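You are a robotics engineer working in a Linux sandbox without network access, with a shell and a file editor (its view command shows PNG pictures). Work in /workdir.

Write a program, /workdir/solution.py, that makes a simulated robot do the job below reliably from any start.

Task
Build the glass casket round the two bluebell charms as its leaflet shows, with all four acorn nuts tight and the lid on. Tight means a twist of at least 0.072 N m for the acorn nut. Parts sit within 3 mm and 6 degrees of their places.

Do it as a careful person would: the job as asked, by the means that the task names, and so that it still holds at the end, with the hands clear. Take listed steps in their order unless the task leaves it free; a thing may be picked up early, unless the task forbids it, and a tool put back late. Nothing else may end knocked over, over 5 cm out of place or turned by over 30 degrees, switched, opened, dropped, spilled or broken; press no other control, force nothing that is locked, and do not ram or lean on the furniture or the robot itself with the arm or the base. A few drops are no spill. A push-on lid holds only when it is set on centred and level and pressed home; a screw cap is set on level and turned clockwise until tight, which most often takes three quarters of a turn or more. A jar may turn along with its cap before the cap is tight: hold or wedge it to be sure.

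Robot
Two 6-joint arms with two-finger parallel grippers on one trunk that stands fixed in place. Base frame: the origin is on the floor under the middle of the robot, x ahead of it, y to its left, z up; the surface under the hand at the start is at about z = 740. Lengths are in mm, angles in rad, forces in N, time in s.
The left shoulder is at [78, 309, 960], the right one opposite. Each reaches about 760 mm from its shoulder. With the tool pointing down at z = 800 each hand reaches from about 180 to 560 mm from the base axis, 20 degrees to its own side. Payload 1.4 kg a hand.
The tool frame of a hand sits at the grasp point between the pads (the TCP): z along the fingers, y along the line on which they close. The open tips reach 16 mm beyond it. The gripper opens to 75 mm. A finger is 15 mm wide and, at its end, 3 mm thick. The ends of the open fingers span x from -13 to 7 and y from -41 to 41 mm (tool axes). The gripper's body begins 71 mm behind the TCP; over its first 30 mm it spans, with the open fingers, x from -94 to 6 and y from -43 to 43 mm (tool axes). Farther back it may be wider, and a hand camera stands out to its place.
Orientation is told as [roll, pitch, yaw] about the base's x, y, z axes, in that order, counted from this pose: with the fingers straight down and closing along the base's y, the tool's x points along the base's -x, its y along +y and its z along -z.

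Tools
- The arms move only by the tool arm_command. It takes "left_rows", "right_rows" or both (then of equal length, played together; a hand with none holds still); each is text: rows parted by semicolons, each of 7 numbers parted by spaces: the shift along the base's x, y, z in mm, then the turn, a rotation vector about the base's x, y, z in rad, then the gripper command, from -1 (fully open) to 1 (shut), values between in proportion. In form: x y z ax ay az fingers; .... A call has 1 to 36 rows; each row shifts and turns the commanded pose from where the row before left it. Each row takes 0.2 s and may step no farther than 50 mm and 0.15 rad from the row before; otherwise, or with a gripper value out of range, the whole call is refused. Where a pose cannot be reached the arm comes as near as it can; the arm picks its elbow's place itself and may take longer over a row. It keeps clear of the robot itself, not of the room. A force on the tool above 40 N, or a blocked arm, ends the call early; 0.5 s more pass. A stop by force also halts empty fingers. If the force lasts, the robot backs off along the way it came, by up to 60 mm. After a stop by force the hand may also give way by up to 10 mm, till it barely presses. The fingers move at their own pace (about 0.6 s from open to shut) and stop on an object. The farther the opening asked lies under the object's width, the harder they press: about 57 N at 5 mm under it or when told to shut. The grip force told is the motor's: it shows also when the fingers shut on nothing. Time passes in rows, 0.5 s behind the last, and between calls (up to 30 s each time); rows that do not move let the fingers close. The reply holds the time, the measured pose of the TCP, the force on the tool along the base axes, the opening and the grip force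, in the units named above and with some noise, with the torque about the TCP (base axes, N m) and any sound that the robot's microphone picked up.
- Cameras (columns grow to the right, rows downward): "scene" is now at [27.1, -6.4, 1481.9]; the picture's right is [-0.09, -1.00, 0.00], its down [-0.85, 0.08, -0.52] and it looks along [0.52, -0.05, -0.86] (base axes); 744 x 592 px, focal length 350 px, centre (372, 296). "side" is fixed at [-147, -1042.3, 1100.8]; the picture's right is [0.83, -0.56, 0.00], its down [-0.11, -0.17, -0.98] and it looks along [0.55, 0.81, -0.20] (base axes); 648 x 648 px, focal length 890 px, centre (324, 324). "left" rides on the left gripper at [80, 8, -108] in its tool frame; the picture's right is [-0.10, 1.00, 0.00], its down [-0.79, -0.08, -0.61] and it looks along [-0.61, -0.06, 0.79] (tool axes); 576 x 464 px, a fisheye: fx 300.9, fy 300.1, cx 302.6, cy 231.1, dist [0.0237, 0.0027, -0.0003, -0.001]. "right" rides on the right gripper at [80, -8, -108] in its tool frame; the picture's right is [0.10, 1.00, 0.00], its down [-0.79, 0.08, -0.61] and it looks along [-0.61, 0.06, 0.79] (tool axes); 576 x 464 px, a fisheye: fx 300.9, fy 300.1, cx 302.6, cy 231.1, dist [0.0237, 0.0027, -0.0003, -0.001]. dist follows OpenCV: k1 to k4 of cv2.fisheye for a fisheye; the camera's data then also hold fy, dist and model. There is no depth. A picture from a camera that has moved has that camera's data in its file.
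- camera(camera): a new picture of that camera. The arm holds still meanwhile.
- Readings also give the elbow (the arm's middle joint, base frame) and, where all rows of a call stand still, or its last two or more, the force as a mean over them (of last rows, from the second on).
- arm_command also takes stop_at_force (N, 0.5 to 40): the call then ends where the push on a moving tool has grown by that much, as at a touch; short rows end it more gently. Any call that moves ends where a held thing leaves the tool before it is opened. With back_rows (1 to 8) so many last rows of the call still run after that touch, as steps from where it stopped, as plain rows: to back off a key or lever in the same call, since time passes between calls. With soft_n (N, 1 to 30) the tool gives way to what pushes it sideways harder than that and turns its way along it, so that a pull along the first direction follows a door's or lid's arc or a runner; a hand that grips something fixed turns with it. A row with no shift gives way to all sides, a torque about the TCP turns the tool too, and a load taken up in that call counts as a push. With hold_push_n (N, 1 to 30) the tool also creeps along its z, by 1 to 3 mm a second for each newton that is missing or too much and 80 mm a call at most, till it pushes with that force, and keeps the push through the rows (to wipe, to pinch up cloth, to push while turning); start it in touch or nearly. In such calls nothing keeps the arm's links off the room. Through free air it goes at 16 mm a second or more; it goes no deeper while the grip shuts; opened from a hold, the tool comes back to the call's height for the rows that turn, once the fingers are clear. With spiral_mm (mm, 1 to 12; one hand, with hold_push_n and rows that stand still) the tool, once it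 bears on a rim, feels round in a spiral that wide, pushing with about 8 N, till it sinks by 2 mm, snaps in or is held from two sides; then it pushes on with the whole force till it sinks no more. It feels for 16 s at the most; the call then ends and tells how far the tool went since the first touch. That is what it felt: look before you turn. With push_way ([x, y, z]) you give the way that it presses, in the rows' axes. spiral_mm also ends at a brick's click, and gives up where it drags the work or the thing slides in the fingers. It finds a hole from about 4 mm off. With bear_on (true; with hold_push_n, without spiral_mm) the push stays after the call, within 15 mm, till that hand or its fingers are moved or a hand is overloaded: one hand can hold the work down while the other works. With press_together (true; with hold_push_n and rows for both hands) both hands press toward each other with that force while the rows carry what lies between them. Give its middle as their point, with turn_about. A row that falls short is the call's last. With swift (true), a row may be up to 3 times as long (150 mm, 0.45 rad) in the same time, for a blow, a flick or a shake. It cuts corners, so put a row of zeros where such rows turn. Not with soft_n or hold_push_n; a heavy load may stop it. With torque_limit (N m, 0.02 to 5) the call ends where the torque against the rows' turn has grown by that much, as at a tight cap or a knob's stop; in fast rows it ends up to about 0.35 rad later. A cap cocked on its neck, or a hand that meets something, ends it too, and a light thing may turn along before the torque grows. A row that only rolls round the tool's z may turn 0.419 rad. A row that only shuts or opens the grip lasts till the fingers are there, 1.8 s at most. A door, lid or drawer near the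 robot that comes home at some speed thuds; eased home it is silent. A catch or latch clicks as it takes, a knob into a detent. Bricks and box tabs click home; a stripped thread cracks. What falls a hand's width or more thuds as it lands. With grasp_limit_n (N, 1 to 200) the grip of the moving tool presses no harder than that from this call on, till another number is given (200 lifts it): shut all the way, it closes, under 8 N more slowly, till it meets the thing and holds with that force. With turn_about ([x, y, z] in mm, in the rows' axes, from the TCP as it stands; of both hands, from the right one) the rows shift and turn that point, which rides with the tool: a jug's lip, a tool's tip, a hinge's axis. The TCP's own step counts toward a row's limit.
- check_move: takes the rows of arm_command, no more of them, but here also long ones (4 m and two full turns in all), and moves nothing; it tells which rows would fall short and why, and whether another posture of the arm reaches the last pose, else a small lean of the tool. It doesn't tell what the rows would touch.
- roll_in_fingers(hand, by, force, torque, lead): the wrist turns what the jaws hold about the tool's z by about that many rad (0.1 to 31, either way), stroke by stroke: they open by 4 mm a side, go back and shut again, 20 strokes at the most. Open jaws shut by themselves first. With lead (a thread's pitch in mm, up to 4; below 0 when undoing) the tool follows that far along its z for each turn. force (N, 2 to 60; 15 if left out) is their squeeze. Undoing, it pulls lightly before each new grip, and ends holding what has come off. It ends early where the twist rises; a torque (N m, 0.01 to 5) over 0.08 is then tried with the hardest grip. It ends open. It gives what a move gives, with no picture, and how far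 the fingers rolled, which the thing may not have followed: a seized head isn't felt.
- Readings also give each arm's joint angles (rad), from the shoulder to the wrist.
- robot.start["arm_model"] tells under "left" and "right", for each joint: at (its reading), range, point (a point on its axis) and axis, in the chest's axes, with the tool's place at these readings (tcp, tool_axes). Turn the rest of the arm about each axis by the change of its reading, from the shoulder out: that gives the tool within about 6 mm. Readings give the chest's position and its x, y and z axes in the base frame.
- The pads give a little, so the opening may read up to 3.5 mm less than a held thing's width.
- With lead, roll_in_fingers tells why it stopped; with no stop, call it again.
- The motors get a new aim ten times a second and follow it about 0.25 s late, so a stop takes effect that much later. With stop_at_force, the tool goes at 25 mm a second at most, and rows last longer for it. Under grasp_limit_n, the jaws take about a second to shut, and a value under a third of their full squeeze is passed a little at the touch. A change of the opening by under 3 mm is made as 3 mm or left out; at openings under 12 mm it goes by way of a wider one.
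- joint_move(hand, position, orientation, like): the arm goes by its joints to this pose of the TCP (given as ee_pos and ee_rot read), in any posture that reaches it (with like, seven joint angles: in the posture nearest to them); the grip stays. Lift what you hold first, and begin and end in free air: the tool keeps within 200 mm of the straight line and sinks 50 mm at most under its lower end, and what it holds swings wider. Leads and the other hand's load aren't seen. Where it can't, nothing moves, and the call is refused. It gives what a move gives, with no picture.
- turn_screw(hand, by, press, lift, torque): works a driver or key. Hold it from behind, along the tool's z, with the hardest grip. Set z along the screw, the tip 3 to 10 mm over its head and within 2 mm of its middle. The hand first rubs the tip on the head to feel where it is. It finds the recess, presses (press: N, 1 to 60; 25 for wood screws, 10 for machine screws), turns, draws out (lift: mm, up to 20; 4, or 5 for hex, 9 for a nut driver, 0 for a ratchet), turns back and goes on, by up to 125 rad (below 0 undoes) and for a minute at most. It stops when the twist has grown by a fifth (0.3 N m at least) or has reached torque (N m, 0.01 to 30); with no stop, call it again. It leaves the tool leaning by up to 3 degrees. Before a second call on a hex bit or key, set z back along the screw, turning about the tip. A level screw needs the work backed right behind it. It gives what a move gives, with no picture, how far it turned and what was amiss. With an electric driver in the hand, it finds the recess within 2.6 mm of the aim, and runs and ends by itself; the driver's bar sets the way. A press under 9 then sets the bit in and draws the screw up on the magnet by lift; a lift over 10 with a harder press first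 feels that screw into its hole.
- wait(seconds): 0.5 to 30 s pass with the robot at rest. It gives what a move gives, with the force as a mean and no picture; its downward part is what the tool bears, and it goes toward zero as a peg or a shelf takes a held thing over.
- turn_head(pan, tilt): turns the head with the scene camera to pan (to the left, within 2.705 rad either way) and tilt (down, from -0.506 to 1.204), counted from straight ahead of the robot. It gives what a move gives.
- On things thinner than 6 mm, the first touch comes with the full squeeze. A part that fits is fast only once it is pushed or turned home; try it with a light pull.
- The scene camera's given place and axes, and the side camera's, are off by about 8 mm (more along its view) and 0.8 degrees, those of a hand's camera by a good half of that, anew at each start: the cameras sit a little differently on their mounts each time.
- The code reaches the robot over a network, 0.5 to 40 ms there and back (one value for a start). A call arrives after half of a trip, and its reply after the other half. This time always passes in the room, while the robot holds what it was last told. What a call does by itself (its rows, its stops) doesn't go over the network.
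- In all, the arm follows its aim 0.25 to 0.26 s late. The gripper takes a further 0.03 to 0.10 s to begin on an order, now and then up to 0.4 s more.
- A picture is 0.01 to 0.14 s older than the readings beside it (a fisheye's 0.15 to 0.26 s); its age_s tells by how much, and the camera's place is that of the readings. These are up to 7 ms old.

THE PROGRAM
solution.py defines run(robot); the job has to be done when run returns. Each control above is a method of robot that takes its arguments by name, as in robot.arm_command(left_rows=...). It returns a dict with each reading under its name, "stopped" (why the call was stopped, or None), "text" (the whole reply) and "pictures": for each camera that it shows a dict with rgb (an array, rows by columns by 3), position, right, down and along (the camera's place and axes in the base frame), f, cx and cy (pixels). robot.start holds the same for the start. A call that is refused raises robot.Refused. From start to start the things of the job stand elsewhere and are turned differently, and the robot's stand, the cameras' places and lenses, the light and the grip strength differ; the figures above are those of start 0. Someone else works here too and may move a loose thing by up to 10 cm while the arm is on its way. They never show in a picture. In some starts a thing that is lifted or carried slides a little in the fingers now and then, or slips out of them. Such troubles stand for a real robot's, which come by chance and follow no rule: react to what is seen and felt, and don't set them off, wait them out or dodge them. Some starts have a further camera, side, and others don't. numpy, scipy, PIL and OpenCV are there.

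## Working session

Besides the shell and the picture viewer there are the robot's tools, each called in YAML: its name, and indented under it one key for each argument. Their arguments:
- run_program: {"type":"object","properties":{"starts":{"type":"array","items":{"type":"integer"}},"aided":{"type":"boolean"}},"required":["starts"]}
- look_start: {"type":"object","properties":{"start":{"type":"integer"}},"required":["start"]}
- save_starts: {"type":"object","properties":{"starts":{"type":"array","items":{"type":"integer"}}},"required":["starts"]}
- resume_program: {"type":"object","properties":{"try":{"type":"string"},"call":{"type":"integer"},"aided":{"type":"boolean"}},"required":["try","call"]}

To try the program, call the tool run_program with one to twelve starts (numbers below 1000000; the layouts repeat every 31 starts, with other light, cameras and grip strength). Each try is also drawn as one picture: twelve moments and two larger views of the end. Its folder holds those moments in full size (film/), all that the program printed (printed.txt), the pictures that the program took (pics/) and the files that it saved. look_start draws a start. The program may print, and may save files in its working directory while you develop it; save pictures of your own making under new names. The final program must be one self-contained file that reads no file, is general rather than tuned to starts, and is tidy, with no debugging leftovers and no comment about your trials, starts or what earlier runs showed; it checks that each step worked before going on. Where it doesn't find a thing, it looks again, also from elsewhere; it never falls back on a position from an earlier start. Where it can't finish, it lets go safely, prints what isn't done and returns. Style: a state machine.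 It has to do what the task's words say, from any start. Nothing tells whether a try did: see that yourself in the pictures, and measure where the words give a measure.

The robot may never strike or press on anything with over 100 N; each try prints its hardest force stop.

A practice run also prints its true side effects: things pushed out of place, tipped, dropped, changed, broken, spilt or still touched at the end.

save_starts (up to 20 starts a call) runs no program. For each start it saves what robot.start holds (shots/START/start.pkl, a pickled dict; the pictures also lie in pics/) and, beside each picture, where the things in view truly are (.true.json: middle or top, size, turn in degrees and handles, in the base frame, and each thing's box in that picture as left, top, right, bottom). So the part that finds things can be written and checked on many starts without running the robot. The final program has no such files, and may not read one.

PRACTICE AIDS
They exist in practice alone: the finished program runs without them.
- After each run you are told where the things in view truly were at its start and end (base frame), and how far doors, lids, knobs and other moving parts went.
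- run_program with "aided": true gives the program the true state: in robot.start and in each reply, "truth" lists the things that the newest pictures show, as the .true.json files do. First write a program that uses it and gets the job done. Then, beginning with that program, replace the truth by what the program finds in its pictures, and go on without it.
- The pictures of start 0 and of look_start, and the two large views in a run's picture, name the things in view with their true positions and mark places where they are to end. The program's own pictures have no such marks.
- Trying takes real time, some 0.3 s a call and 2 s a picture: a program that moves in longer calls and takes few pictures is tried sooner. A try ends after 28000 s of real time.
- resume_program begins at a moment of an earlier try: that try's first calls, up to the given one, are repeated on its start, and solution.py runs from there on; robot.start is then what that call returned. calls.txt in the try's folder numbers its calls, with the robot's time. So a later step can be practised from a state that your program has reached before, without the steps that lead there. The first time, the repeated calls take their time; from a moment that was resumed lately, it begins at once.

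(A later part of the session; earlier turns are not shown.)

```bash
cd /workdir && cat src/g_handling.py && cat src/h_worker.py
```

```text
# ---------------------------------------------------------------- ways to hold the parts

TIP_CORNERS = np.array([(6.7, 0, 16.8), (-4.2, 0, 16.2)])
TILTS = np.arange(-35, 46, 5) * DEG
QUARTERS = np.arange(4) * np.pi / 2
HALVES = QUARTERS[::2]
COVERS = ("rim", "lid")


class Grip:
    """The tool's pose on a thing, with the width between the pads and the opening to come in with.

    The fingertips go no lower than `floor`; at 0, they feel for what the thing lies on.
    """

    def __init__(self, point, yaw, tilt, depth, floor, width, opening, force, cost=0.0, lean=0.0):
        T = hand_pose((0, 0, 0), yaw, tilt, lean)
        T[:3, 3] = point - T[:3, :3] @ (1, 0, 16.5 - depth)
        T[2, 3] += max(floor - apply(T, TIP_CORNERS)[:, 2].min(), 0)
        self.pose, self.tilt, self.width, self.opening, self.force, self.cost = T, tilt, width, opening, force, cost
        self.feels = apply(T, TIP_CORNERS)[:, 2].min() < 0.01 and floor == 0


def grips(thing):
    if thing.kind == "base":
        return [Grip((x, y, 47), yaw, tilt, 12, 0, 12, 34, 60, abs(tilt) * 10)
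                for x, y in STUDS for yaw in QUARTERS for tilt in TILTS]
    if thing.kind == "cushion":
        return [Grip((0, 0, 6), yaw, tilt, 4, 2, 58, 75, 35, abs(tilt - 0.1) * 10) for yaw in HALVES for tilt in TILTS]
    if thing.kind == "charm":
        across = [Grip((0, 0, 3), yaw + turn, tilt, 4.5, 0, 34, 46, 25, abs(tilt) * 10 + abs(turn) * 2)
                  for yaw in HALVES for turn in np.arange(-45, 46, 15) * DEG for tilt in TILTS]
        # From the disc's far side to the tip of the bail.
        along = [Grip(rz(turn) @ (15 * np.cos(turn) - 6, -15 * np.sin(turn), 3), yaw + turn + np.pi / 2, tilt, 4.5, 0, 34, 66, 25,
                      abs(tilt) * 10 + 8 + abs(turn) * 15) for yaw in HALVES for turn in np.arange(-15, 16, 5) * DEG for tilt in TILTS]
        return across + along
    if thing.kind == "lid":
        return [Grip((0, 0, 21), yaw, tilt, 7, 12, 14, 34, 40, abs(tilt) * 10 + 6 * abs(np.cos(yaw)))
                for yaw in np.arange(12) * np.pi / 6 for tilt in TILTS]
    if thing.kind == "rim":
        bars = [(x, y, 0) for x in (-15, 0, 15) for y in (37.5, -37.5)]
        bars += [(x, y, np.pi / 2) for x in (57.5, -57.5) for y in (-15, 0, 15)]
        floor = -4 if thing.place[2] > TABLE + 8 else 0
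        return [Grip((x, y, 2), along + yaw, tilt, 5, floor, 13, 24, 60, abs(tilt) * 8 + np.hypot(x, y) / 15 - 2.5)
                for x, y, along in bars for yaw in HALVES for tilt in TILTS]
    if thing.kind == "nut":
        return upright_nut_grips(TILTS) if stands(thing) else LYING_NUT_GRIPS
    return [Grip((0, 0, PANE_HEIGHT - 7), yaw, tilt, 8, 0, 3, 20, 50, abs(tilt) * 10) for yaw in HALVES for tilt in TILTS]


def seating_grips(thing):
    """The grips from which the camera sees well enough how a part goes to its seat."""
    choices = [grip for grip in grips(thing) if thing.kind != "charm" or abs(grip.tilt) < 21 * DEG and grip.opening < 50]
    for grip in choices if thing.kind in COVERS else ():
        grip.cost += max(grip.tilt / DEG - 20, 0)
    return choices


def rail_grips(lean=0.0):
    """Grips on the rack's rails. One that leans must be light, or it would tip the rack."""
    return [Grip((0, (k - 1.5) * PANE_PITCH, 15), yaw, tilt, 4, 10, 15.8, 30, 8 if lean else 40, abs(tilt) * 10, lean)
            for k in range(4) for yaw in HALVES for tilt in TILTS]


def rake_grips():
    """Grips near the end of one of the rim's bars, with the fingers pointing along it."""
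    ends = [(-39.5 * s, y, (1 - s) * np.pi / 2) for s in (1, -1) for y in (37.5, -37.5)]
    ends += [(x, -19 * s, s * np.pi / 2) for s in (1, -1) for x in (57.5, -57.5)]
    return [Grip((x, y, 2.7), yaw, tilt, 0, -1.5, 13, 24, 60) for x, y, yaw in ends for tilt in np.arange(35, 56, 4) * DEG]


def upright_nut_grips(tilts):
    return [Grip((0, 0, 4), yaw, tilt, 5.5, 0, 12.8, 26, 30, abs(tilt) * 10)
            for yaw in np.arange(24) * np.pi / 12 for tilt in tilts]


def lying_nut_grip(yaw, skew, tilt, aside=0.0):
    """A grip across a lying nut. `pointing` tells how far the fingers lean toward its flat end."""
    width = 12.8 * np.cos(skew) + 16 * abs(np.sin(skew))
    grip = Grip(rz(yaw + skew) @ (aside, 0, 6.4), yaw + skew, tilt, 7, 0, 12.8, width + 14, 30, abs(tilt) * 4 + abs(skew) * 15 + abs(aside))
    grip.pointing = -tilt * np.cos(yaw) * (skew == aside == 0)
    if skew == aside == 0:
        grip.pose[0, 3] -= apply(grip.pose, TIP_CORNERS)[:, 0].min() + NUT_MIDDLE - 0.6 if grip.pointing > 0.2 else 2
    grip.pose = inv(lying((0, 0), 0, 0)) @ grip.pose
    return grip


LYING_NUT_GRIPS = [lying_nut_grip(*way) for way in itertools.product(HALVES, np.arange(-80, 81, 20) * DEG, TILTS)]
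LYING_NUT_GRIPS += [lying_nut_grip(*way) for way in itertools.product(HALVES, np.arange(-80, 91, 10) * DEG, TILTS[1::3], (-3, 3))]
UPRIGHTING_GRIPS = [grip for grip in LYING_NUT_GRIPS if grip.pointing > 0.4]


class Plan:
    def __init__(self, arm, grip, target, cost):
        self.arm, self.grip, self.target, self.cost = arm, grip, target, cost


def reach_cost(arm, T, lift=15):
    """How near the arm is to the end of its reach at a pose, and that much above it."""
    spare = arm.spare(T)
    if spare >= 8:
        spare = min(spare, arm.spare(shift(z=lift) @ T))
    return np.inf if spare < 8 or arm.distance(T[:3, 3]) < 130 else max(45 - spare, 0) ** 2 / 150


def seating_cost(arm, T):
    return 2 * reach_cost(arm, T, 60)


def failure_cost(arm, grip, thing):
    return 6 * sum(other is arm and norm(between(failed.pose, grip.pose)[3:]) < 0.22 for other, failed in thing.failures)


def room_cost(arm, T, gap, thing, ignore=()):
    """How tight it is for the hand to come down to a pose."""
    points = placed(arm.side, T, hand_points(gap))
    if thing.kind in ("charm", "nut"):
        points[:, 2] = np.maximum(points[:, 2], points[:, 2].min() + 5)
    ignore = [thing, *thing.parts, *ignore]
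    room = min(arm.scene.clearance(points + (0, 0, z), ignore, table=False) for z in (0, 12, 30))
    room = min(room, apply(T, BULK_POINTS)[:, 2].min() - TABLE - 5)
    return np.inf if room < 0.5 else max(7 - room, 0) ** 2 / 4


def pick_cost(rig, thing, ignore=(), choices=None):
    """How hard it is to pick a thing up, at best."""
    picks = [(grip.cost + reach_cost(arm, thing.pose @ grip.pose), arm, grip) for arm in rig.arms for grip in choices or grips(thing)]
    least = np.inf
    for cost, arm, grip in sorted(picks, key=lambda pick: pick[0]):
        if cost < least:
            least = min(least, cost + room_cost(arm, thing.pose @ grip.pose, grip.opening, thing, ignore))
    return least


def plan(rig, thing, targets, choices=None, arms=None, end_cost=reach_cost):
    """The best arm and grip to bring a thing to one of the targets (pose, cost), or None."""
    chosen, least, picks = None, np.inf, []
    for arm, grip in itertools.product(arms or rig.arms, grips(thing) if choices is None else choices):
        picks.append((grip.cost + failure_cost(arm, grip, thing) + reach_cost(arm, thing.pose @ grip.pose), arm, grip))
    for cost, arm, grip in sorted(picks, key=lambda pick: pick[0]):
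        if cost >= least:
            break
        cost += room_cost(arm, thing.pose @ grip.pose, grip.opening, thing)
        if cost >= least:
            continue
        ends = [(cost + extra + end_cost(arm, target @ grip.pose), target)
                for target, extra in (targets(grip) if callable(targets) else targets) if cost + extra < least]
        for total, target in sorted(ends, key=lambda end: end[0])[:60]:
            if total >= least:
                break
            total += room_cost(arm, target @ grip.pose, grip.width + 6, thing)
            if total < least:
                chosen, least = Plan(arm, grip, target, total), total
    return chosen


def endings(rig, thing, targets, choices, count=30):
    """The best ways to hold a thing at the targets: (cost, arm, grip)."""
    ways = sorted(((grip.cost + extra + seating_cost(arm, target @ grip.pose), arm, grip, target)
                   for arm, grip, (target, extra) in itertools.product(rig.arms, choices, targets)), key=lambda way: way[0])
    found = []
    for cost, arm, grip, target in ways:
        if cost == np.inf or len(found) == count:
            break
        cost += room_cost(arm, target @ grip.pose, grip.width + 6, thing)
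        if cost < np.inf:
            found.append((cost, arm, grip))
    return found


def onward_cost(ways, T):
    return min((cost + reach_cost(arm, T @ grip.pose) for cost, arm, grip in ways), default=np.inf)


# ---------------------------------------------------------------- picking up and setting down

def above(arm, T, height):
    return arm.within_reach(shift(z=height) @ T, 8)


def grasp(arm, thing, grip):
    """Comes down on a thing from just above, and shuts the hand on it."""
    goal, touches = thing.pose @ grip.pose, grip.feels and (thing.kind == "nut" or slant(thing.pose) < 3 * DEG)
    if arm.glide(shift(z=4) @ goal, hold=1):
        raise Trouble("the hand met something over the " + thing.kind)
    if touches:
        arm.settle(shift(z=2.5) @ goal, (1.2, 1.2, 2.5), 1.0 * DEG, 4)
        high = press_down(arm, goal, 0, beyond=6)
        say('   touch', high, dif(goal, arm.pose))
        if high > {"nut": 6.5, "charm": 5}.get(thing.kind, 3.5):
            raise Trouble("the fingers came down on the " + thing.kind)
    else:
        arm.settle(goal, (1.5, 1.5, 1.0), 1.0 * DEG, 5)
        arm.relax()
    gap = arm.shut(grip.force)
    if not max(grip.width - 5, 1) < gap < grip.opening - 6:
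        release(arm, grip.opening)
        raise Lost(thing, "was missed by the fingers")
    hold = inv(arm.pose) @ shift(z=(arm.pose[2, 3] - goal[2, 3]) * touches) @ thing.pose
    hold[1, 3] -= apply(hold, grip.pose[:3, 3])[1]
    arm.held, arm.hold, arm.least_gap, thing.anchor = thing, hold, 0.55 * gap, None


def release(arm, opening, rise=45):
    arm.held = None
    arm.open_to(opening)
    arm.rise(rise, 15)


def press_down(arm, goal, press=3.0, beyond=8.0, follow=True):
    """Lowers the hand until it bears on something or is beyond the goal. Tells how far above the goal it ends."""
    if arm.pose[2, 3] - goal[2, 3] > 9:
        arm.glide(shift(z=4) @ goal, pace=6, hold=1)
    heights = [np.inf, arm.pose[2, 3]]
    for _ in range(14 + int(press / 2)):
        move = (goal[:3, 3] - arm.pose[:3, 3]) * (follow and arm.push < 4)
        stopped = arm.nudge((*np.clip(move[:2], -0.7, 0.7), -2.5), hold=1)
        heights.append(arm.pose[2, 3])
        bears = (arm.push > 7.5 + press or arm.force[2] > 13 + 1.5 * press) and heights[-3] - heights[-1] < 1.6
        if stopped or bears or heights[-1] < goal[2, 3] - beyond:
            break
    return heights[-1] - goal[2, 3]


def wiggle(arm, radius):
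    """Works the hand round in a small spiral and back to its middle, keeping its push."""
    u = np.arange(1, 25) / 24
    size, angle = radius * np.minimum(np.sqrt(u / 0.7), (1 - u) / 0.3), 8 * np.pi * u
    arm.send([moved(arm.aim, np.array([r * np.cos(a), r * np.sin(a), 0, 0, 0, r / 300 * np.sin(2.3 * a)]))
              for r, a in zip(size, angle)], hold=1)


# ---------------------------------------------------------------- fetching and seating parts

RADIUS = {"charm": 36, "nut": 22}


class Worker(Surveyor):
    """Handles single parts, looking before each grasp and each fit."""

    site = attempt = None

    def confirm(self, view, thing):
        """Corrects a part's pose by a look from just above it. Tells how far off it was."""
        before, carrier = thing.pose, self.carrier(thing)
        if carrier is not None:
            if not sight(self, view, carrier) and not sight(self, view, carrier, within=110):
                raise Lost(carrier)
            spread = (2, 0.3, 0.05, 0.01, 0.002, 0.005) if thing.kind in PANES else (1, 1, 0.3, 0.01, 0.01, 0.02)
            fit = refine([view.brass(400) if thing.kind == "charm" else view], thing.shape, thing.pose, spread, 4, axes=thing.pose[:3, :3])
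            say('   confirm', thing.kind, fit.score, dif(thing.pose, fit.pose))
            thing.pose, found = fit.pose, fit.score > 0.18
        elif thing.kind == "nut":
            found = self.confirm_nut(view, thing)
        elif thing.kind == "charm":
            view = view.lit(thing.place)
            starts = slide(view, thing.shape, [thing.pose], span_of(view, thing.middle, 6))
            fit = best(refine([view], thing.shape, T, (3, 3, 1, 0.002, 0.002, 0.03), 4, thing.pose) for T in starts)
            say('   confirm charm', fit.score, fit.pose is not None and dif(thing.pose, fit.pose))
            found = fit.score > 0.18
            thing.pose = fit.pose if found else thing.pose
        elif rests(thing.kind, thing.pose):
            found = sight(self, view, thing, 25)
        else:
            fit = search(view, thing.shape, thing.pose, 25)
            found = fit.score > 0.25
            thing.put(fit.pose if found else thing.pose)
        if not found:
            raise Lost(thing)
        return norm(thing.place - before[:3, 3])

    def confirm_nut(self, view, nut):
        match, move = outline_match(view.brass(), nut.pose, span_of(view, nut.middle, 6))
        line = view.ray(view.pixel(nut.middle) + move) @ view.pose[:3, :3].T
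        miss = np.cross(line, np.cross(view.pose[:3, 3] - nut.middle, line))
        say('   confirm nut', match, miss)
        if match < 0.35:
            return False
        nut.views = nut.views + [view]
        fit = fit_nut(self.scene, nut.views, nut.middle, 7, stands(nut))
        say('   refit nut', fit.score, dif(nut.pose, fit.pose))
        if fit.pose[:3, 2] @ nut.pose[:3, 2] < 0.9:
            nut.pose = fit.pose
            raise Trouble("a nut lies otherwise than it seemed to")
        nut.pose = shift(*miss[:2]) @ nut.pose
        return True

    def take_hold(self, thing, plan):
        arm, grip = plan.arm, plan.grip
        say('take', thing.kind, arm.name, 'tilt', round(grip.tilt / DEG), 'cost', plan.cost, show(thing.pose), '->', show(plan.target))
        arm.grip, self.attempt = 1 - grip.opening / 37.5, (thing, plan)
        for _ in range(3):
            arm.travel(above(arm, thing.pose @ grip.pose, {"nut": 28, "charm": 28, "rack": 60}.get(thing.kind, 42)))
            if self.confirm(arm.look(), thing) < 8:
                break
        if arm.spare(thing.pose @ grip.pose) < 3:
            raise Trouble("the %s is out of reach" % thing.kind)
        grasp(arm, thing, grip)
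        arm.plan, arm.origin = plan, thing.pose
        return arm

    def fetch(self, thing, plan):
        """Picks a part up the way that the plan says, and lifts it clear."""
        arm, carrier = self.take_hold(thing, plan), self.carrier(thing)
        if carrier is not None:
            seat, carrier.anchor = carrier.parts.pop(thing), None
            if carrier.kind == "rack":
                thing.groove = seat
        if thing.kind == "charm" or stands(thing):
            self.measure_hold(arm)
        arm.rise(30)
        return arm

    def measure_hold(self, arm):
        """Looks where a charm or nut has come to sit between the pads, while its height is still known."""
        arm.send([], hold=1)
        thing, view = arm.held, arm.look()
        T = arm.pose @ arm.hold
        fit = refine([view.brass(400) if thing.kind == "charm" else view], thing.shape, T, (2, 0.3, 0.1, 0.005, 0.005, 0.04), 6,
                     axes=rz(heading(arm.pose @ pose(DOWN))))
        say('   gripped', thing.kind, fit.score, fit.count, dif(arm.hold, inv(arm.pose) @ fit.pose))
        if fit.score > 0.2:
            arm.hold = inv(arm.pose) @ fit.pose

    def check_hold(self, arm, view, loose=1.0):
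        """Corrects the pose of the held part, which may have slid down or swung between the pads."""
        thing, T = arm.held, arm.pose @ arm.hold
        if thing.kind in (*PANES, "nut"):
            return
        spread, axes = np.array((3, 1, 3, 0.03, 0.05, 0.02)) * loose, arm.pose[:3, :3]
        if thing.kind == "charm":
            view, spread, axes = view.brass(400), (0.3, 0.2, 0.5, 0.005, 0.02, 0.01), rz(heading(arm.pose @ pose(DOWN)))
        elif facing(view, T) < 0.35:
            spread = spread / 5
        fit, pads = refine([view], thing.shape, T, spread, 6, axes=axes), arm.pose @ shift(1, 0, 13)
        starts = [shift(z=-drop) @ pads @ pose(ry(swing)) @ inv(pads) @ T
                  for drop in np.arange(0, 9, 1.5) for swing in np.arange(-24, 25, 3) * DEG]
        starts = [start for start in starts if facing(view, start) > 0.05]
        rivals = [refine([view], thing.shape, start, spread, 6, axes=axes) for start in slide(view, thing.shape, starts, 1)[:8]]
        rival = best(rival for rival in rivals if facing(view, rival.pose) > 0.04)
        say('   hold', thing.kind, fit.score, fit.count, dif(arm.hold, inv(arm.pose) @ fit.pose), rival.score, rival.count, rival.pose is not None and dif(fit.pose, rival.pose))
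        if rival.score > fit.score + 0.07 and rival.score * rival.count > 1.1 * fit.score * fit.count:
            fit = rival
        if fit.score > 0.2 and (fit is rival or thing.kind != "charm"):
            arm.hold = inv(arm.pose) @ fit.pose

    def set_down(self, arm, target):
        """Sets the held part on the table or its board."""
        thing = arm.held
        arm.travel(above(arm, target @ inv(arm.hold), 25))
        if thing.kind not in SMALL:
            self.check_hold(arm, arm.look(), 1 + (thing.kind == "rim"))
            if arm.spare(target @ inv(arm.hold)) < 5 or arm.room(target @ inv(arm.hold), table=False) < -3:
                arm.hold = inv(arm.plan.grip.pose)
            arm.settle(above(arm, target @ inv(arm.hold), 10), (1.5, 1.5, 4), 1.5 * DEG, 3)
        press_down(arm, target @ inv(arm.hold), 0)
        say('   down', dif(target, arm.pose @ arm.hold))
        release(arm, arm.plan.grip.opening)
        if thing.kind != "nut" or stands(thing):
            thing.put(flat(*thing.place[:2], target[2, 3] if thing.kind == "rim" else TABLE, heading(thing.pose)))
        thing.studied = False

    def look_again(self, arm, thing):
        """Finds a large part that the hand has just let go of."""
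        arm.send([], hold=1)
        view = arm.look()
        if not sight(self, view, thing, 25) and not sight(self, view, thing, within=60, turn=0.5):
            raise Lost(thing)

    def shift_to(self, thing, chosen):
        if chosen is None:
            raise Trouble("no way to move the " + thing.kind)
        self.set_down(self.fetch(thing, chosen), chosen.target)

    def peek(self, arm, hover):
        """Finds the casket from beside a pose in which the held part would hide it."""
        aside = [arm.within_reach(shift(*side * unit(hover[:2, 1]), rise) @ hover) for rise in (15, 45) for side in (90, -90)]
        for T in sorted(aside, key=lambda T: 1000 * (arm.spare(T) < 8 or arm.room(T) < 12) + 10 * T[2, 3] + arm.distance(T[:3, 3]))[:2]:
            arm.travel(T)
            view = arm.look()
            self.check_hold(arm, view)
            if sight(self, view, self.base, 12, 0.25) or sight(self, view, self.base, within=110, turn=0.8):
                return
        raise Lost(self.base)

    def line_up(self, arm, seat, height, within, holder=None):
        """Brings the held part to that height over its seat in the casket, by looks. Gives the hand's pose at the seat."""
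        holder, hides = holder or self.base, arm.held.kind in COVERS
        hover = max(height + 16, STUD_TOP + 6 - seat[2, 3])

        def goal(z):
            return shift(z=z) @ holder.pose @ seat @ inv(arm.hold)

        if hides:
            self.peek(arm, goal(hover))
        arm.travel(above(arm, goal(0), hover))
        for k in range(6):
            view = arm.look()
            self.check_hold(arm, view)
            if not sight(self, view, holder, 5 if k or hides else 12, 0.25) and not hides:
                raise Lost(holder)
            miss = between(arm.pose @ arm.hold, goal(height) @ arm.hold)
            say('   miss', miss[:3], miss[3:] / DEG)
            if k and norm(miss[:2]) < within * (0.9 + 0.1 * k) and abs(miss[5]) < within / 60 and abs(miss[2]) < 2.5:
                break
            if arm.spare(goal(0)) < 2:
                raise Trouble("the %s cannot be seated as it is held" % arm.held.kind)
            if k == 0:
                if hover > height + 16:
                    arm.settle(goal(hover - 10), (1, 1, 3), 0.8 * DEG, 4)
                arm.glide(goal(height + 1), pace=6, hold=1)
            arm.settle(goal(height), (0.6 * within, 0.6 * within, 1.5), within / 90, 8)
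            arm.send([], hold=1)
        holder.anchor = None
        return goal(0)

    def insert(self, arm, seat, entry, within, press=3.0, holder=None):
        """Slides the held part to its seat. `entry` is how far above it the part begins to go in."""
        for attempt in range(3):
            goal = self.line_up(arm, seat, entry + 3 + 3 * attempt, within, holder)
            inside = shift(z=entry - 3) @ goal
            short = press_down(arm, inside, 1, beyond=1)
            say('   entry', short, dif(inside, arm.pose))
            for radius in (3.5, 5.0):
                if short > 0.5:
                    wiggle(arm, radius)
                    short = press_down(arm, inside, 2, beyond=1, follow=False)
                    say('   wiggle', short, dif(inside, arm.pose))
            if short <= 0.5:
                short = press_down(arm, goal, press)
                say('   end', short, dif(goal, arm.pose))
                if short < max(2, entry / 4):
                    return arm.relax(9)
            arm.rise(entry + 14 + goal[2, 3] - arm.pose[2, 3], 6)
        raise Trouble("the %s does not go to its seat" % arm.held.kind)

    def inspect(self, arm, thing):
        """From above a part in the casket, and then from the side, looks how it sits. Gives its pose in the casket."""
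        arm.send([], hold=1)
        views, roll = [], wrap(heading(arm.pose @ pose(DOWN)) - arm.azimuth(thing.place))
        for turn in (None, roll - 1.3 * np.sign(roll), roll / 2, -roll / 2):
            if turn is not None:
                arm.travel(arm.viewpoint(thing.middle, turn, distance=70))
            view = arm.look()
            if sight(self, view, self.base, 12, 0.25) or sight(self, view, self.base, within=60):
                views.append(view)
            if len(views) == 2:
                break
        if not views:
            raise Lost(self.base)
        for view in views:
            register(view, self.base)
        if thing.kind in PANES:
            spread, starts = (1, 1, 3, 0.02, 0.02, 0.005), [shift(z=z) @ thing.pose for z in range(0, 46, 3)]
        else:
            views = [view.lit(thing.place) for view in views]
            spread, starts = (3, 3, 2, 0.05, 0.05, 0.08), [thing.pose] + slide(views[0], thing.shape, [thing.pose], 16, True)
        fits = [refine(views, thing.shape, T, spread, 6) for T in starts]
        fit = best(fits) if best(fits).score > fits[0].score + 0.03 else fits[0]
        say('   inspect', thing.kind, fit.score, fit.count, dif(self.base.parts[thing], inv(self.base.pose) @ fit.pose))
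        if fit.score < 0.18:
            del self.base.parts[thing]
            raise Lost(thing)
        return inv(self.base.pose) @ fit.pose

    def put_back(self, arm):
        """Returns the held part to where it can lie."""
        thing = arm.held
        if thing.kind in PANES:
            rack = self.scene.one("rack")
            self.insert(arm, thing.groove, 12, 0.9, 1, rack)
            release(arm, 14)
            rack.parts[thing] = thing.groove
        elif thing.kind == "rack":
            release(arm, arm.plan.grip.opening, 60)
        elif thing is self.base or thing.kind == "rim" and rests("rim", arm.origin):
            self.set_down(arm, arm.origin)
        else:
            poses = [T for T, _ in self.resting_poses(thing) if reach_cost(arm, T @ inv(arm.hold)) < 5 and arm.room(T @ inv(arm.hold), table=False) > 5]
            if not poses:
                raise Trouble("no place to put the %s down" % thing.kind)
            self.set_down(arm, poses[0])

    def spots(self, thing, count=24, arms=None, yaw=0.0):
        """Poses at free places on the table that lie well for the arms, with what speaks against each."""
        casket = self.site or self.base
        free = np.minimum(self.scene.free_around(GRID, [thing]), casket.distance(np.c_[GRID, np.full(len(GRID), TABLE + 4)]) - 25)
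        if thing.kind in SMALL:
            free -= RADIUS[thing.kind]
        else:
            outline = apply(flat(0, 0, 0, yaw), frame(*thing.solids[:, 1, :2].max(0), 0, 16))[:, :2]
            cells = (GRID[:, None] + outline - GRID[0]) / GRID_PITCH
            chart = free.reshape(-1, int(np.ptp(GRID[:, 1]) / GRID_PITCH) + 1)
            free = np.minimum(free, map_coordinates(chart, cells.T, order=1).min(0) - 4)
        near = np.min([norm(GRID - shoulder(arm.side)[:2], axis=1) for arm in arms or self.arms], axis=0)
        far = np.max([norm(GRID - shoulder(arm.side)[:2], axis=1) for arm in self.arms], axis=0)
        cost = (np.maximum(near - 380, 0) + np.maximum(260 - near, 0)) / 25 + np.maximum(far - 400, 0) / 150
        cost += np.maximum(20 - free, 0) / 5 + np.maximum(70 - self.scene.inside(GRID), 0) / 12 * (thing.kind == "nut")
        cost[free < 0] = np.inf
        found = []
        for _ in range(count):
            i = cost.argmin()
            if cost[i] < np.inf:
                found.append((flat(*GRID[i], TABLE, yaw), cost[i]))
                cost[norm(GRID - GRID[i], axis=1) < 30] = np.inf
        return found

    def resting_poses(self, thing, ways=None, arms=None):
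        """Other poses on the table, with their costs; with `ways`, those from which one of these leads on."""
        yaws = np.arange(12) * np.pi / 6
        if thing.kind not in SMALL:
            poses = [(T @ pose(rz(turn)), cost) for yaw in yaws[:6] + heading(self.scene.one("rim board").pose)
                     for T, cost in self.spots(thing, 16, arms, yaw) for turn in HALVES]
        elif thing.kind == "nut" and not stands(thing):
            poses = [(lying(T[:2, 3], yaw, TABLE), cost) for T, cost in self.spots(thing, arms=arms) for yaw in yaws]
        else:
            poses = [(T @ pose(rz(yaw)), cost) for T, cost in self.spots(thing, arms=arms) for yaw in yaws]
        poses = [(T, cost + (0 if ways is None else onward_cost(ways, T)) + 10 * (norm(T[:3, 3] - thing.place) < 25)) for T, cost in poses]
        return sorted((entry for entry in poses if entry[1] < np.inf), key=lambda entry: entry[1])

    def put_aside(self, thing):
        if thing.kind in SMALL and not thing.studied:
            self.study(thing)
        self.shift_to(thing, plan(self, thing, self.resting_poses(thing)))

    def plan_for(self, thing, seats):
        """A plan that takes a part to one of its seats in the casket, if need be after laying it down elsewhere."""
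        targets = [(self.base.pose @ seat, 0) for seat in seats]
        for k in range(4):
            if thing.kind in SMALL and not thing.studied and self.carrier(thing) is None:
                self.study(thing)
            choices = seating_grips(thing)
            chosen = plan(self, thing, targets, choices, end_cost=seating_cost)
            if chosen is not None and (chosen.cost < 20 + 10 * k or self.carrier(thing) is not None):
                return chosen
            staging = plan(self, thing, self.resting_poses(thing, endings(self, thing, targets, choices)))
            if staging is not None:
                self.shift_to(thing, staging)
            elif chosen is not None:
                return chosen
            else:
                self.free(thing)
        raise Trouble("no way to bring the %s to its seat" % thing.kind)
```

```bash
cd /workdir && cat src/j_nuts.py
```

```text
# ---------------------------------------------------------------- the acorn nuts

NUT_SEAT, THREAD, LEAD = POST_TOP + RIM_THICK, 4.4, 0.7
NUT_GRIPS = upright_nut_grips([0])
RIM_BARS = [(x, y) for x in (-25, 0, 25) for y in (-37.5, 37.5)] + [(x, y) for x in (-57.5, 57.5) for y in (-8, 8)]
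SPINNING_GRIP, TIGHTENING_GRIP, TIGHT = 11, 40, 0.105
FREE_TURNS = 5.7


def stood_up(grip, spots):
    """Poses in which a lying nut, held with this grip, can be let go to stand: upright, or so nearly that it rights itself."""
    for lean in np.arange(0, 21, 5) * DEG:
        T = pose(ry(lean * np.sign(grip.pose[0, 2])), (0, 0, 6.2 * np.sin(lean)))
        if apply(T @ grip.pose, BULK_POINTS)[:, 2].min() > 9:
            for (spot, cost), yaw in itertools.product(spots, np.arange(18) * np.pi / 9):
                yield flat(*spot, TABLE, yaw) @ T, cost + 20 * lean


class Fastener(Gatherer):
    """Stands the nuts up, starts them on their studs, runs them down and tightens them."""

    def stud_place(self, stud):
        return apply(self.base.pose, (*stud, NUT_SEAT))

    def stud_arm(self, stud):
        arm = self.nearest_arm(self.stud_place(stud))
        if not self.stroke_range(arm, stud):
            raise Trouble("a stud is out of reach")
        return arm

    def on_stud(self, stud, yaw, height=0.0):
        """Pose of a hand that holds a nut that high over the rim."""
        return flat(*self.stud_place(stud) + height * UP, yaw) @ NUT_GRIPS[0].pose

    def stroke_range(self, arm, stud):
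        """The hand's yaws, in clockwise order, through the longest stroke that it can make round a stud."""
        yaws = arm.azimuth(self.stud_place(stud)) + np.arange(120, -121, -7.5) * DEG
        fine = [min(arm.spare(self.on_stud(stud, yaw, z)) for z in (-5, 27)) > 10
                and self.scene.clearance(placed(arm.side, self.on_stud(stud, yaw), BULK_POINTS), [arm.held]) > 1 for yaw in yaws]
        runs = [[yaw for yaw, _ in run] for good, run in itertools.groupby(zip(yaws, fine), lambda entry: entry[1]) if good]
        return max((run for run in runs if len(run) > 5), key=len, default=[])

    def uprighting(self, nut, arms):
        """A plan that stands a lying nut where one of the arms can take it from straight above."""
        ways = [(0, arm, grip) for arm in arms for grip in NUT_GRIPS[::2]]
        spots = [(T[:2, 3], cost + onward_cost(ways, T)) for T, cost in self.spots(nut, 12, arms)]
        return plan(self, nut, lambda grip: stood_up(grip, spots), UPRIGHTING_GRIPS)

    def laying_ready(self, nut):
        """A plan that lays a lying nut down so that it can be stood up next."""
        choices = [grip for grip in UPRIGHTING_GRIPS if -0.55 < grip.tilt < 0 or grip.tilt > 0.75]
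        poses = self.resting_poses(nut, [(0, arm, grip) for arm in self.arms for grip in choices])[:120]
        return plan(self, nut, [(T, cost + pick_cost(self, Thing("nut", T), [nut], choices)) for T, cost in poses])

    def plan_nut(self, nut, stud):
        """A plan that takes a nut upright to a stud, after standing it up and bringing it near as needed."""
        arm = self.stud_arm(stud)
        start = self.on_stud(stud, self.stroke_range(arm, stud)[1])
        for k in range(7):
            if not nut.studied:
                self.study(nut)
            if stands(nut):
                chosen = plan(self, nut, lambda grip: [(start @ inv(grip.pose), 0)], NUT_GRIPS, [arm])
                if chosen is not None and chosen.cost < 25 + 5 * k:
                    return chosen
                staging = None
            else:
                staging = self.uprighting(nut, [arm]) or self.uprighting(nut, self.arms) or self.laying_ready(nut)
            staging = staging or plan(self, nut, self.resting_poses(nut, arms=[arm])) or plan(self, nut, self.resting_poses(nut))
            if staging is None:
                self.free(nut)
            else:
                self.shift_to(nut, staging)
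        raise Trouble("a nut does not come to stand within reach")

    def turn(self, arm, stud, yaws, height, **options):
        return arm.send([forward(arm.side, arm.motors(self.on_stud(stud, yaw, height))) for yaw in yaws], **options)

    def twist_felt(self, arm):
        return self.reply[arm.name + "_wrist_torque"][2]

    def held_over(self, arm, stud):
        """Looks where the held nut is, counted from its seat on a stud."""
        arm.send([], hold=1)
        view = arm.look()
        register(view, self.base)
        return (view.pose @ inv(arm.mount) @ arm.hold)[:3, 3] - self.stud_place(stud)

    def start_nut(self, arm, stud):
        """Sets the held nut on its stud and gives it the first stroke. Lets go only where it is seen to be on the stud."""
        nut, yaws = arm.held, self.stroke_range(arm, stud)[1:]
        for attempt in range(3):
            seat = inv(self.base.pose) @ self.on_stud(stud, yaws[0]) @ arm.hold
            seat[:3, 3] = (*stud, NUT_SEAT)
            goal = self.line_up(arm, seat, THREAD + 4 + 2 * attempt, 0.5)
            height = THREAD + press_down(arm, shift(z=THREAD) @ goal, 0, beyond=3)
            say('   on stud', height, dif(goal, arm.pose))
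            axis = shift(*self.stud_place(stud))
            stroke = [axis @ flat(0, 0, height - 7, yaw - yaws[0]) @ inv(axis) @ goal for yaw in yaws]
            arm.send([forward(arm.side, arm.motors(T)) for T in stroke])
            miss, low = self.held_over(arm, stud), arm.pose
            arm.rise(4, 4)
            pulled = self.held_over(arm, stud)
            say('   started', miss, 'pulled', pulled - miss, dif(low, arm.pose), arm.push)
            caught = pulled[2] - miss[2] < 1.5
            if norm(miss[:2]) < 2.2 and height > THREAD - 2.5 or caught:
                press_down(arm, low, 0, beyond=1)
                nut.turned, nut.tried, arm.held = yaws[0] - yaws[-1], [], None
                self.base.parts[nut] = flat(*stud, NUT_SEAT, 0)
                self.base.put(self.base.pose)
                self.lift_off(arm, stud, yaws[-1])
                return
            arm.rise(20, 6)
        raise Trouble("a nut does not go on its stud")

    def lift_off(self, arm, stud, yaw):
        arm.grip = 1 - NUT_GRIPS[0].opening / 37.5
        self.turn(arm, stud, [yaw], 1, hold=3)
        self.turn(arm, stud, [yaw], 27, hold=0)

    def regrip(self, arm, nut, stud, yaw, force):
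        """From just above a nut on its stud, looks, comes down and shuts the hand on it. Gives the hand's height."""
        view, self.base.anchor = arm.look(), None
        if not sight(self, view, self.base, 12, 0.25) and not sight(self, view, self.base, within=60, turn=0.8):
            raise Lost(self.base)
        height = max(THREAD - LEAD * nut.turned / (2 * np.pi), 0) * 0.5 + 2.8
        arm.glide(self.on_stud(stud, yaw, height + 2), hold=1)
        arm.settle(self.on_stud(stud, yaw, height), (1.5, 1.5, 1.2), 1.0 * DEG, 3)
        arm.relax()
        if not 9 < arm.shut(force) < 16:
            self.lift_off(arm, stud, yaw)
            raise Lost(nut, "is not on its stud")
        return height

    def run_down(self, nut, stud):
        """Spins a started nut most of the way down, with a grip that slips before the casket would turn along."""
        arm = self.stud_arm(stud)
        yaws = self.stroke_range(arm, stud)
        while nut.turned + yaws[0] - yaws[-1] < 2 * np.pi * FREE_TURNS:
            arm.grip = 1 - NUT_GRIPS[0].opening / 37.5
            arm.travel(self.on_stud(stud, yaws[0], 27))
            height = self.regrip(arm, nut, stud, yaws[0], SPINNING_GRIP)
            self.turn(arm, stud, yaws, height - 7)
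            say('   stroke', self.twist_felt(arm), arm.gap, arm.force)
            nut.turned += yaws[0] - yaws[-1]
            self.lift_off(arm, stud, yaws[-1])
            yaws = self.stroke_range(arm, stud)

    def plan_steadying(self, arm, stud, shunned):
        """A short stroke, and a pose in which the other hand's shut fingers bear on the rim well away from it. With their cost."""
        helper, yaws, poses = self.other(arm), self.stroke_range(arm, stud), []
        strokes = [yaws[i:i + 9] for i in range(0, max(len(yaws) - 8, 1), 2)] if yaws else []
        swept = [cKDTree(np.vstack([placed(arm.side, self.on_stud(stud, yaw, z), BULK_POINTS) for yaw in stroke[::4] for z in (2, 27)]))
                 for stroke in strokes]
        for (x, y), yaw, lean in itertools.product(RIM_BARS * bool(yaws), np.arange(24) * np.pi / 12, np.arange(-50, 51, 10) * DEG):
            T = hand_pose((0, 0, 0), heading(self.base.pose) + yaw, 0, lean)
            tips = apply(T, [(1, side, 16.5) for side in (-2.5, 2.5)])
            T[:3, 3] = self.stud_place((x, y)) - tips[tips[:, 2].argmin()]
            if norm(stud - (x, y)) > 90 and T[:2, 2] @ unit((self.stud_place(stud) - T[:3, 3])[:2]) > 0.3:
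                askew = abs(np.cos(yaw) if abs(y) > 30 else np.sin(yaw))
                cost = reach_cost(helper, T) + 5 * askew + max(120 - norm(stud - (x, y)), 0) / 4
                poses.append((cost + 15 * shunned.count((arm, (x, y))), (x, y), T))
        chosen = (np.inf, None, None, None)
        for cost, bar, T in sorted(poses, key=lambda entry: entry[0]):
            if cost >= chosen[0]:
                break
            apart = [tree.query(placed(helper.side, T, BULK_POINTS))[0].min() for tree in swept]
            cost += max(110 - max(apart), 0) / 3 + room_cost(helper, T, 0, self.scene.one("rim"))
            if max(apart) > 40 and cost < chosen[0]:
                chosen = (cost, strokes[np.argmax(apart)], bar, inv(self.base.pose) @ T)
        return chosen

    def plan_tightening(self, nut, stud):
        """Which arm turns, through which yaws, and where the other one bears on the casket. What failed before is shunned."""
        cost, yaws, bar, bearing, arm = min(((*self.plan_steadying(arm, stud, nut.tried), arm) for arm in self.arms), key=lambda way: way[0])
        if cost == np.inf:
            raise Trouble("no way to steady the casket")
        say('   steady', arm.name[0], stud, bar, round(cost))
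        nut.tried.append((arm, bar))
        return arm, yaws, bearing

    def tighten(self, nut, stud):
        """Turns a nut in small steps until it is felt to be tight, while the other hand holds the casket down."""
        arm, yaws, bearing = self.plan_tightening(nut, stud)
        helper = self.other(arm)
        arm.grip, helper.grip = 1 - NUT_GRIPS[0].opening / 37.5, 1.0
        arm.travel(self.on_stud(stud, yaws[0], 27))
        arm.busy = helper.busy = True
        helper.travel(above(helper, self.base.pose @ bearing, 40))
        sight(self, helper.look(), self.base, 12, 0.25)
        helper.settle(shift(z=10) @ self.base.pose @ bearing, (1.5, 1.5, 3), 1.5 * DEG, 4)
        self.base.anchor = None
        miss = press_down(helper, self.base.pose @ bearing, 3, beyond=4)
        say('   helper', miss, dif(self.base.pose @ bearing, helper.pose), helper.force)
        if abs(miss) > 3.5:
            raise Trouble("the %s hand misses the rim" % helper.name)
        drag = []
        for yaw in yaws:
            self.turn(arm, stud, [yaw], 27)
            drag.append(self.twist_felt(arm))
        say('   drag', np.round(drag, 3))
        tight = TIGHT + max(np.median(drag[1:]), 0.025)
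        for _ in range(40):
            self.turn(arm, stud, yaws[::-1], 27)
            height, felt = self.regrip(arm, nut, stud, yaws[0], TIGHTENING_GRIP), []
            for yaw in yaws:
                self.turn(arm, stud, [yaw], height - 5)
                felt.append(self.twist_felt(arm))
                if len(felt) > 2 and min(felt[-2:]) > tight:
                    break
            say('   felt', felt, arm.gap)
            self.lift_off(arm, stud, yaw)
            if min(felt[-2:]) > tight:
                helper.rise(40)
                arm.busy = helper.busy = False
                return
        raise Trouble("a nut does not get tight")
```

```bash
cd /workdir && cat src/k_builder.py
```

```text
# ---------------------------------------------------------------- the job

CUSHION_SEATS = [flat(0, 0, FLOOR, turn) for turn in HALVES]
SLOTS = {"long pane": [flat(0, y, FLOOR, 0) for y in (37, -37)], "short pane": [flat(x, 0, FLOOR, np.pi / 2) for x in (57, -57)]}
RIM_SEATS = [flat(0, 0, POST_TOP, turn) for turn in HALVES]
LID_SEATS = [flat(0, 0, POST_TOP - 2, turn) for turn in HALVES]
BAIL_TIP, PANE_FACE = 35.2, 35.5
FOOTPRINT = np.array(patch(65, 45, 4, 16))
SETBACKS_IN_A_ROW, SETBACKS_IN_ALL, IDLE_STEPS = 10, 45, 40


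class Builder(Fastener):
    """The states. Each does one piece of the job, checks it, and names the state that follows."""

    def __init__(self, robot):
        super().__init__(robot)
        self.nuts, self.tight = {}, set()
        self.lost, self.interrupted = [], None
        self.progress = self.setbacks = self.recent_setbacks = self.idle_steps = 0

    def step(self, state):
        self.attempt = None
        try:
            following = getattr(self, state)()
        except Exception as trouble:
            print("%s: %s" % (state, trouble))
            say(*[] if isinstance(trouble, Trouble) else [print(traceback.format_exc()[-900:])])
            self.note_setback(state, trouble)
            following = "recover"
        self.idle_steps += 1
        progress = sum(thing.seated for thing in self.scene.things) + len(self.tight)
        if progress > self.progress:
            self.progress, self.recent_setbacks, self.idle_steps = progress, 0, 0
        stuck = self.recent_setbacks > SETBACKS_IN_A_ROW or self.setbacks > SETBACKS_IN_ALL or self.idle_steps > IDLE_STEPS
        return None if following is None or state == "give_up" else "give_up" if stuck else following

    def note_setback(self, state, trouble):
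        self.setbacks, self.recent_setbacks = self.setbacks + 1, self.recent_setbacks + 1
        if isinstance(trouble, Lost) and trouble.thing not in self.lost:
            self.lost.append(trouble.thing)
        if self.attempt is not None:
            thing, chosen = self.attempt
            thing.failures.append((chosen.arm, chosen.grip))
        if state != "recover":
            self.interrupted = state

    def unseated(self, *kinds):
        return [thing for thing in self.scene.all(*kinds) if not thing.seated]

    def survey(self):
        self.take_stock()
        self.calibrate_arms()
        return "find_parts"

    def find_parts(self):
        if self.missing():
            self.search_table((self.scene.all("nut board") + [self.base])[0].place)
        return "place_base"

    def choose_site(self):
        """A place for the casket where an upright hand reaches each stud, and the panes' and the rim's arms reach well."""
        loose, rack = self.scene.all("cushion", "lid", *SMALL), self.scene.one("rack")
        pane_arm, rim_arm = self.nearest_arm(rack.place), self.nearest_arm(self.scene.one("rim").place)
        sites, marks = [], np.c_[np.vstack([STUDS, (0, 37), (0, -37), (57, 0), (-57, 0)]), np.zeros(8)]
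        for x, y, yaw in itertools.product(range(280, 471, 10), range(-160, 161, 10), np.arange(12) * np.pi / 12):
            T = flat(x, y, TABLE, yaw)
            points = apply(T, marks)[:, :2]
            studs = np.min([norm(points[:4] - shoulder(side)[:2], axis=1) for side in (1, -1)], axis=0)
            slots = norm(points[4:] - shoulder(pane_arm.side)[:2], axis=1)
            over = np.r_[studs - 415, (slots - 450) * 0.6, (rim_arm.distance((x, y)) - 470) * 0.6, (290 - points[:4, 0]) * 1.5]
            if studs.max() < 462:
                sites.append(((np.maximum(over, 0) ** 2).sum() / 150, T))
        chosen, least = None, np.inf
        for cost, T in sorted(sites, key=lambda site: site[0]):
            if cost >= least:
                break
            points = apply(T, FOOTPRINT)
            edge = self.scene.inside(points).min()
            room = self.scene.clearance(points, [self.base, *loose], table=False)
            if min(edge, room) > 4:
                cost += max(20 - edge, 0) / 2 + max(25 - room, 0) / 3 + max(60 - rack.distance(points).min(), 0) / 6
                cost += sum(4 for thing in loose if thing.distance(points).min() < 20)
                chosen, least = (T, cost) if cost < least else (chosen, least)
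        if chosen is None:
            raise Trouble("no room to build the casket")
        say('site', show(chosen), least)
        return Thing("base", chosen)

    def place_base(self):
        self.site = self.site or self.choose_site()
        miss = between(self.base.pose, self.site.pose)
        if norm(miss[:2]) < 10 and abs(wrap(miss[5], np.pi)) < 0.12:
            self.site = None
            return "fit_cushion"
        points = apply(self.site.pose, FOOTPRINT)
        in_the_way = [thing for thing in self.scene.all("cushion", "lid", *SMALL) if thing.distance(points).min() < 20]
        if in_the_way:
            self.put_aside(in_the_way[0])
            return "place_base"
        chosen = plan(self, self.base, [(self.site.pose @ pose(rz(turn)), 0) for turn in HALVES])
        if chosen is None:
            self.free(self.base)
            return "place_base"
        self.shift_to(self.base, chosen)
        self.look_again(chosen.arm, self.base)
        return "place_base"

    def seat_of(self, chosen):
        return inv(self.base.pose) @ chosen.target

    def leave(self, arm, seat, opening, within):
        """Lets go of a part in the casket. It counts as seated if it is seen within those bounds (mm across, mm up, tilt, turn)."""
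        thing = arm.held
        release(arm, opening, 50)
        self.base.parts[thing] = seat
        self.base.put(self.base.pose)
        found = self.inspect(arm, thing)
        miss = between(seat, found)
        bounds = np.minimum(np.array(within) * (1 + 0.2 * thing.misses), (2.8, 2.8, 5.5, 5.5))
        fits = (np.array([norm(miss[:2]), abs(miss[2]), norm(miss[3:5]) / DEG, abs(miss[5]) / DEG]) < bounds).all()
        if thing.kind == "charm":
            fits &= abs(apply(found, (BAIL_TIP, 0, 0))[1]) < PANE_FACE + 0.5 + 0.3 * thing.misses
        if not fits or thing.kind in ("cushion", "charm"):
            self.base.parts[thing] = found
            self.base.put(self.base.pose)
        if not fits:
            thing.misses += 1
            raise Trouble("the %s is not in its place" % thing.kind)
        thing.seated = True

    def fit_cushion(self):
        for cushion in self.unseated("cushion"):
            chosen = self.plan_for(cushion, CUSHION_SEATS)
            seat, arm = self.seat_of(chosen), self.fetch(cushion, chosen)
            self.line_up(arm, seat, 3.5, 0.6)
            self.leave(arm, seat, 66, (1.8, 1.5, 2, 2.5))
        return "fit_charms"

    def charm_seats(self):
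        """The free recesses. Both bails point the same way across the casket, and keep clear of the panes."""
        cushion, seats = self.base.parts[self.scene.one("cushion")], []
        for x, y, _ in apply(cushion, [(RECESS, 0, 0), (-RECESS, 0, 0)]):
            seats += [flat(x, np.clip(-0.8 * way, y - 0.6, y + 0.6), FLOOR + RECESS_FLOOR, way * np.pi / 2)
                      for way in (1, -1) if way * cushion[1, 3] < 0.6]
        for taken in (self.base.parts[charm] for charm in self.scene.all("charm") if charm.seated):
            seats = [seat for seat in seats if seat[0, 3] * taken[0, 3] < 0 < seat[1, 0] * taken[1, 0]]
        return seats

    def fit_charms(self):
        charms = self.unseated("charm")
        if not charms:
            return "fit_panes"
        charm = min(charms, key=lambda charm: (norm((charm.place - self.base.place)[:2]) > 60, pick_cost(self, charm)))
        chosen = self.plan_for(charm, self.charm_seats())
        seat, arm = self.seat_of(chosen), self.fetch(charm, chosen)
        self.line_up(arm, seat, 3.8, 0.6)
        self.leave(arm, seat, 40, (2, 1.6, 3.5, 4))
        return "fit_charms"

    def fit_panes(self):
        rack, panes = self.scene.one("rack"), self.unseated(*SLOTS)
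        if not panes:
            return "return_rack"
        taken = [self.base.parts[pane][:3, 3] for pane in self.scene.all(*SLOTS) if pane.seated]
        plans = [(plan(self, pane, [(self.base.pose @ slot @ pose(rz(turn)), 0) for slot in SLOTS[pane.kind] for turn in HALVES
                                    if all(norm(slot[:3, 3] - place) > 5 for place in taken)], end_cost=seating_cost), pane)
                 for pane in [pane for pane in panes if pane in self.base.parts] or panes]
        chosen, pane = min(plans, key=lambda entry: np.inf if entry[0] is None else entry[0].cost)
        if chosen is None or chosen.cost > 30 and pane in rack.parts:
            sliding = self.plan_rack() if pane in rack.parts else None
            if sliding is not None or chosen is None:
                self.slide_rack(sliding)
                return "fit_panes"
        seat, arm = self.seat_of(chosen), self.fetch(pane, chosen)
        self.insert(arm, seat, POST_TOP - FLOOR, 0.5)
        self.leave(arm, seat, 12, (2.4, 2, 4, 4))
        return "fit_panes"

    def return_rack(self):
        if self.rack_home is None:
            return "gather_nuts"
        away = between(self.rack_home, self.scene.one("rack").pose)
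        chosen = self.plan_rack_home() if norm(away[:2]) > 38 or abs(away[5]) > 22 * DEG else None
        if chosen is None:
            return "gather_nuts"
        self.slide_rack(chosen)
        return "return_rack"

    def gather_nuts(self):
        """Brings far nuts near while the rim is still there to rake with."""
        for nut in self.unseated("nut") if self.unseated("rim") else ():
            if pick_cost(self, nut) > 12:
                if not nut.studied:
                    self.study(nut)
                chosen = self.uprighting(nut, self.arms) or plan(self, nut, self.resting_poses(nut))
                if chosen is None or chosen.cost > 40:
                    self.free(nut)
                else:
                    self.shift_to(nut, chosen)
                    self.study(nut)
                return "gather_nuts"
        return "fit_rim"

    def fit_rim(self):
        for rim in self.unseated("rim"):
            chosen = self.plan_for(rim, RIM_SEATS)
            seat, arm = self.seat_of(chosen), self.fetch(rim, chosen)
            self.insert(arm, seat, STUD_TOP - POST_TOP, 0.6)
            self.leave(arm, seat, 24, (2, 1.8, 2, 2))
        return "fit_nuts"

    def fit_nuts(self):
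        for k, nut in self.nuts.items():
            self.run_down(nut, STUDS[k])
        free = [k for k in range(4) if k not in self.nuts]
        if not free:
            return "tighten_nuts"
        k, nut = min(itertools.product(free, self.unseated("nut")),
                     key=lambda pair: self.stud_arm(STUDS[pair[0]]).distance(pair[1].middle))
        self.start_nut(self.fetch(nut, self.plan_nut(nut, STUDS[k])), STUDS[k])
        self.nuts[k], nut.seated = nut, True
        return "fit_nuts"

    def tighten_nuts(self):
        for k in (0, 2, 1, 3):
            if self.nuts[k] not in self.tight:
                self.tighten(self.nuts[k], STUDS[k])
                self.tight.add(self.nuts[k])
        return "fit_lid"

    def fit_lid(self):
        for lid in self.unseated("lid"):
            chosen = self.plan_for(lid, LID_SEATS)
            seat, arm = self.seat_of(chosen), self.fetch(lid, chosen)
            self.insert(arm, seat, 6, 0.6, 22)
            self.leave(arm, seat, 34, (2, 1.8, 2, 2.5))
        return "finish"

    def finish(self):
        for arm in self.arms:
            arm.grip = -1.0
            arm.park()
        return None

    def clear_hands(self):
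        for arm in self.arms:
            if arm.busy or arm.room(arm.pose) < 10:
                if arm.held is None and arm.gap > 3:
                    arm.open_to(max(arm.gap, 26))
                arm.rise(40)
            arm.busy = False
        for arm in self.arms:
            if arm.held is not None:
                self.put_back(arm)

    def forget(self, thing):
        """Takes a charm or nut out of the scene, to be sought anew."""
        self.scene.things.remove(thing)
        self.forgotten.append(thing)
        self.base.parts.pop(thing, None)
        self.nuts = {k: nut for k, nut in self.nuts.items() if nut is not thing}

    def find_pane(self, pane):
        """Looks whether a pane has dropped into one of the casket's slots or back into its groove."""
        rack = self.scene.one("rack")
        for holder, seats in ((self.base, SLOTS[pane.kind]), (rack, [rack.parts.get(pane, pane.groove)])):
            holder.parts.pop(pane, None)
            for seat in seats:
                if all(norm((seat - other)[:3, 3]) > 5 for other in holder.parts.values()):
                    T = holder.pose @ seat
                    view = self.look_at(T[:3, 3] + 25 * UP, wrap(heading(T) + np.pi / 2 - self.nearest_arm(T[:3, 3]).azimuth(T[:3, 3]), np.pi), 70)
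                    sight(self, view, holder)
                    fit = best(refine([view], pane.shape, holder.pose @ seat @ shift(x), (6, 0.5, 0.5, 0.05, 0.005, 0.005), axes=T[:3, :3])
                               for x in (range(-18, 19, 6) if holder is rack else [0]))
                    say('   pane', holder.kind, fit.score, dif(T, fit.pose))
                    if fit.score > 0.4:
                        holder.parts[pane] = inv(holder.pose) @ fit.pose
                        return holder.put(holder.pose)
        raise Lost(pane, "is not found")

    def recover(self):
        """Gets the hands free and clear, and finds again what was lost."""
        self.clear_hands()
        near = self.base.place
        while self.lost:
            thing = self.lost[-1]
            if thing.kind in SMALL and thing in self.scene.things:
                self.forget(thing)
                near = thing.middle
            elif thing.kind in PANES:
                self.find_pane(thing)
            elif thing.kind in LARGE:
                self.base.parts.pop(thing, None)
                self.find_again(thing)
            self.lost.pop()
        if self.interrupted != "survey" and self.missing():
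            self.search_table(near, self.interrupted != "find_parts")
        return "fit_nuts" if self.interrupted == "tighten_nuts" else self.interrupted

    def give_up(self):
        lacking = [thing.kind for thing in self.unseated("cushion", "charm", *SLOTS, "rim", "nut", "lid")] + self.missing()
        print("Not done. Not in place: %s. Nuts tight: %d of 4." % (", ".join(lacking) or "nothing", len(self.tight)))
        self.clear_hands()
        return self.finish()


def run(robot):
    builder, state = Builder(robot), "survey"
    while state is not None:
        state = builder.step(state)
```

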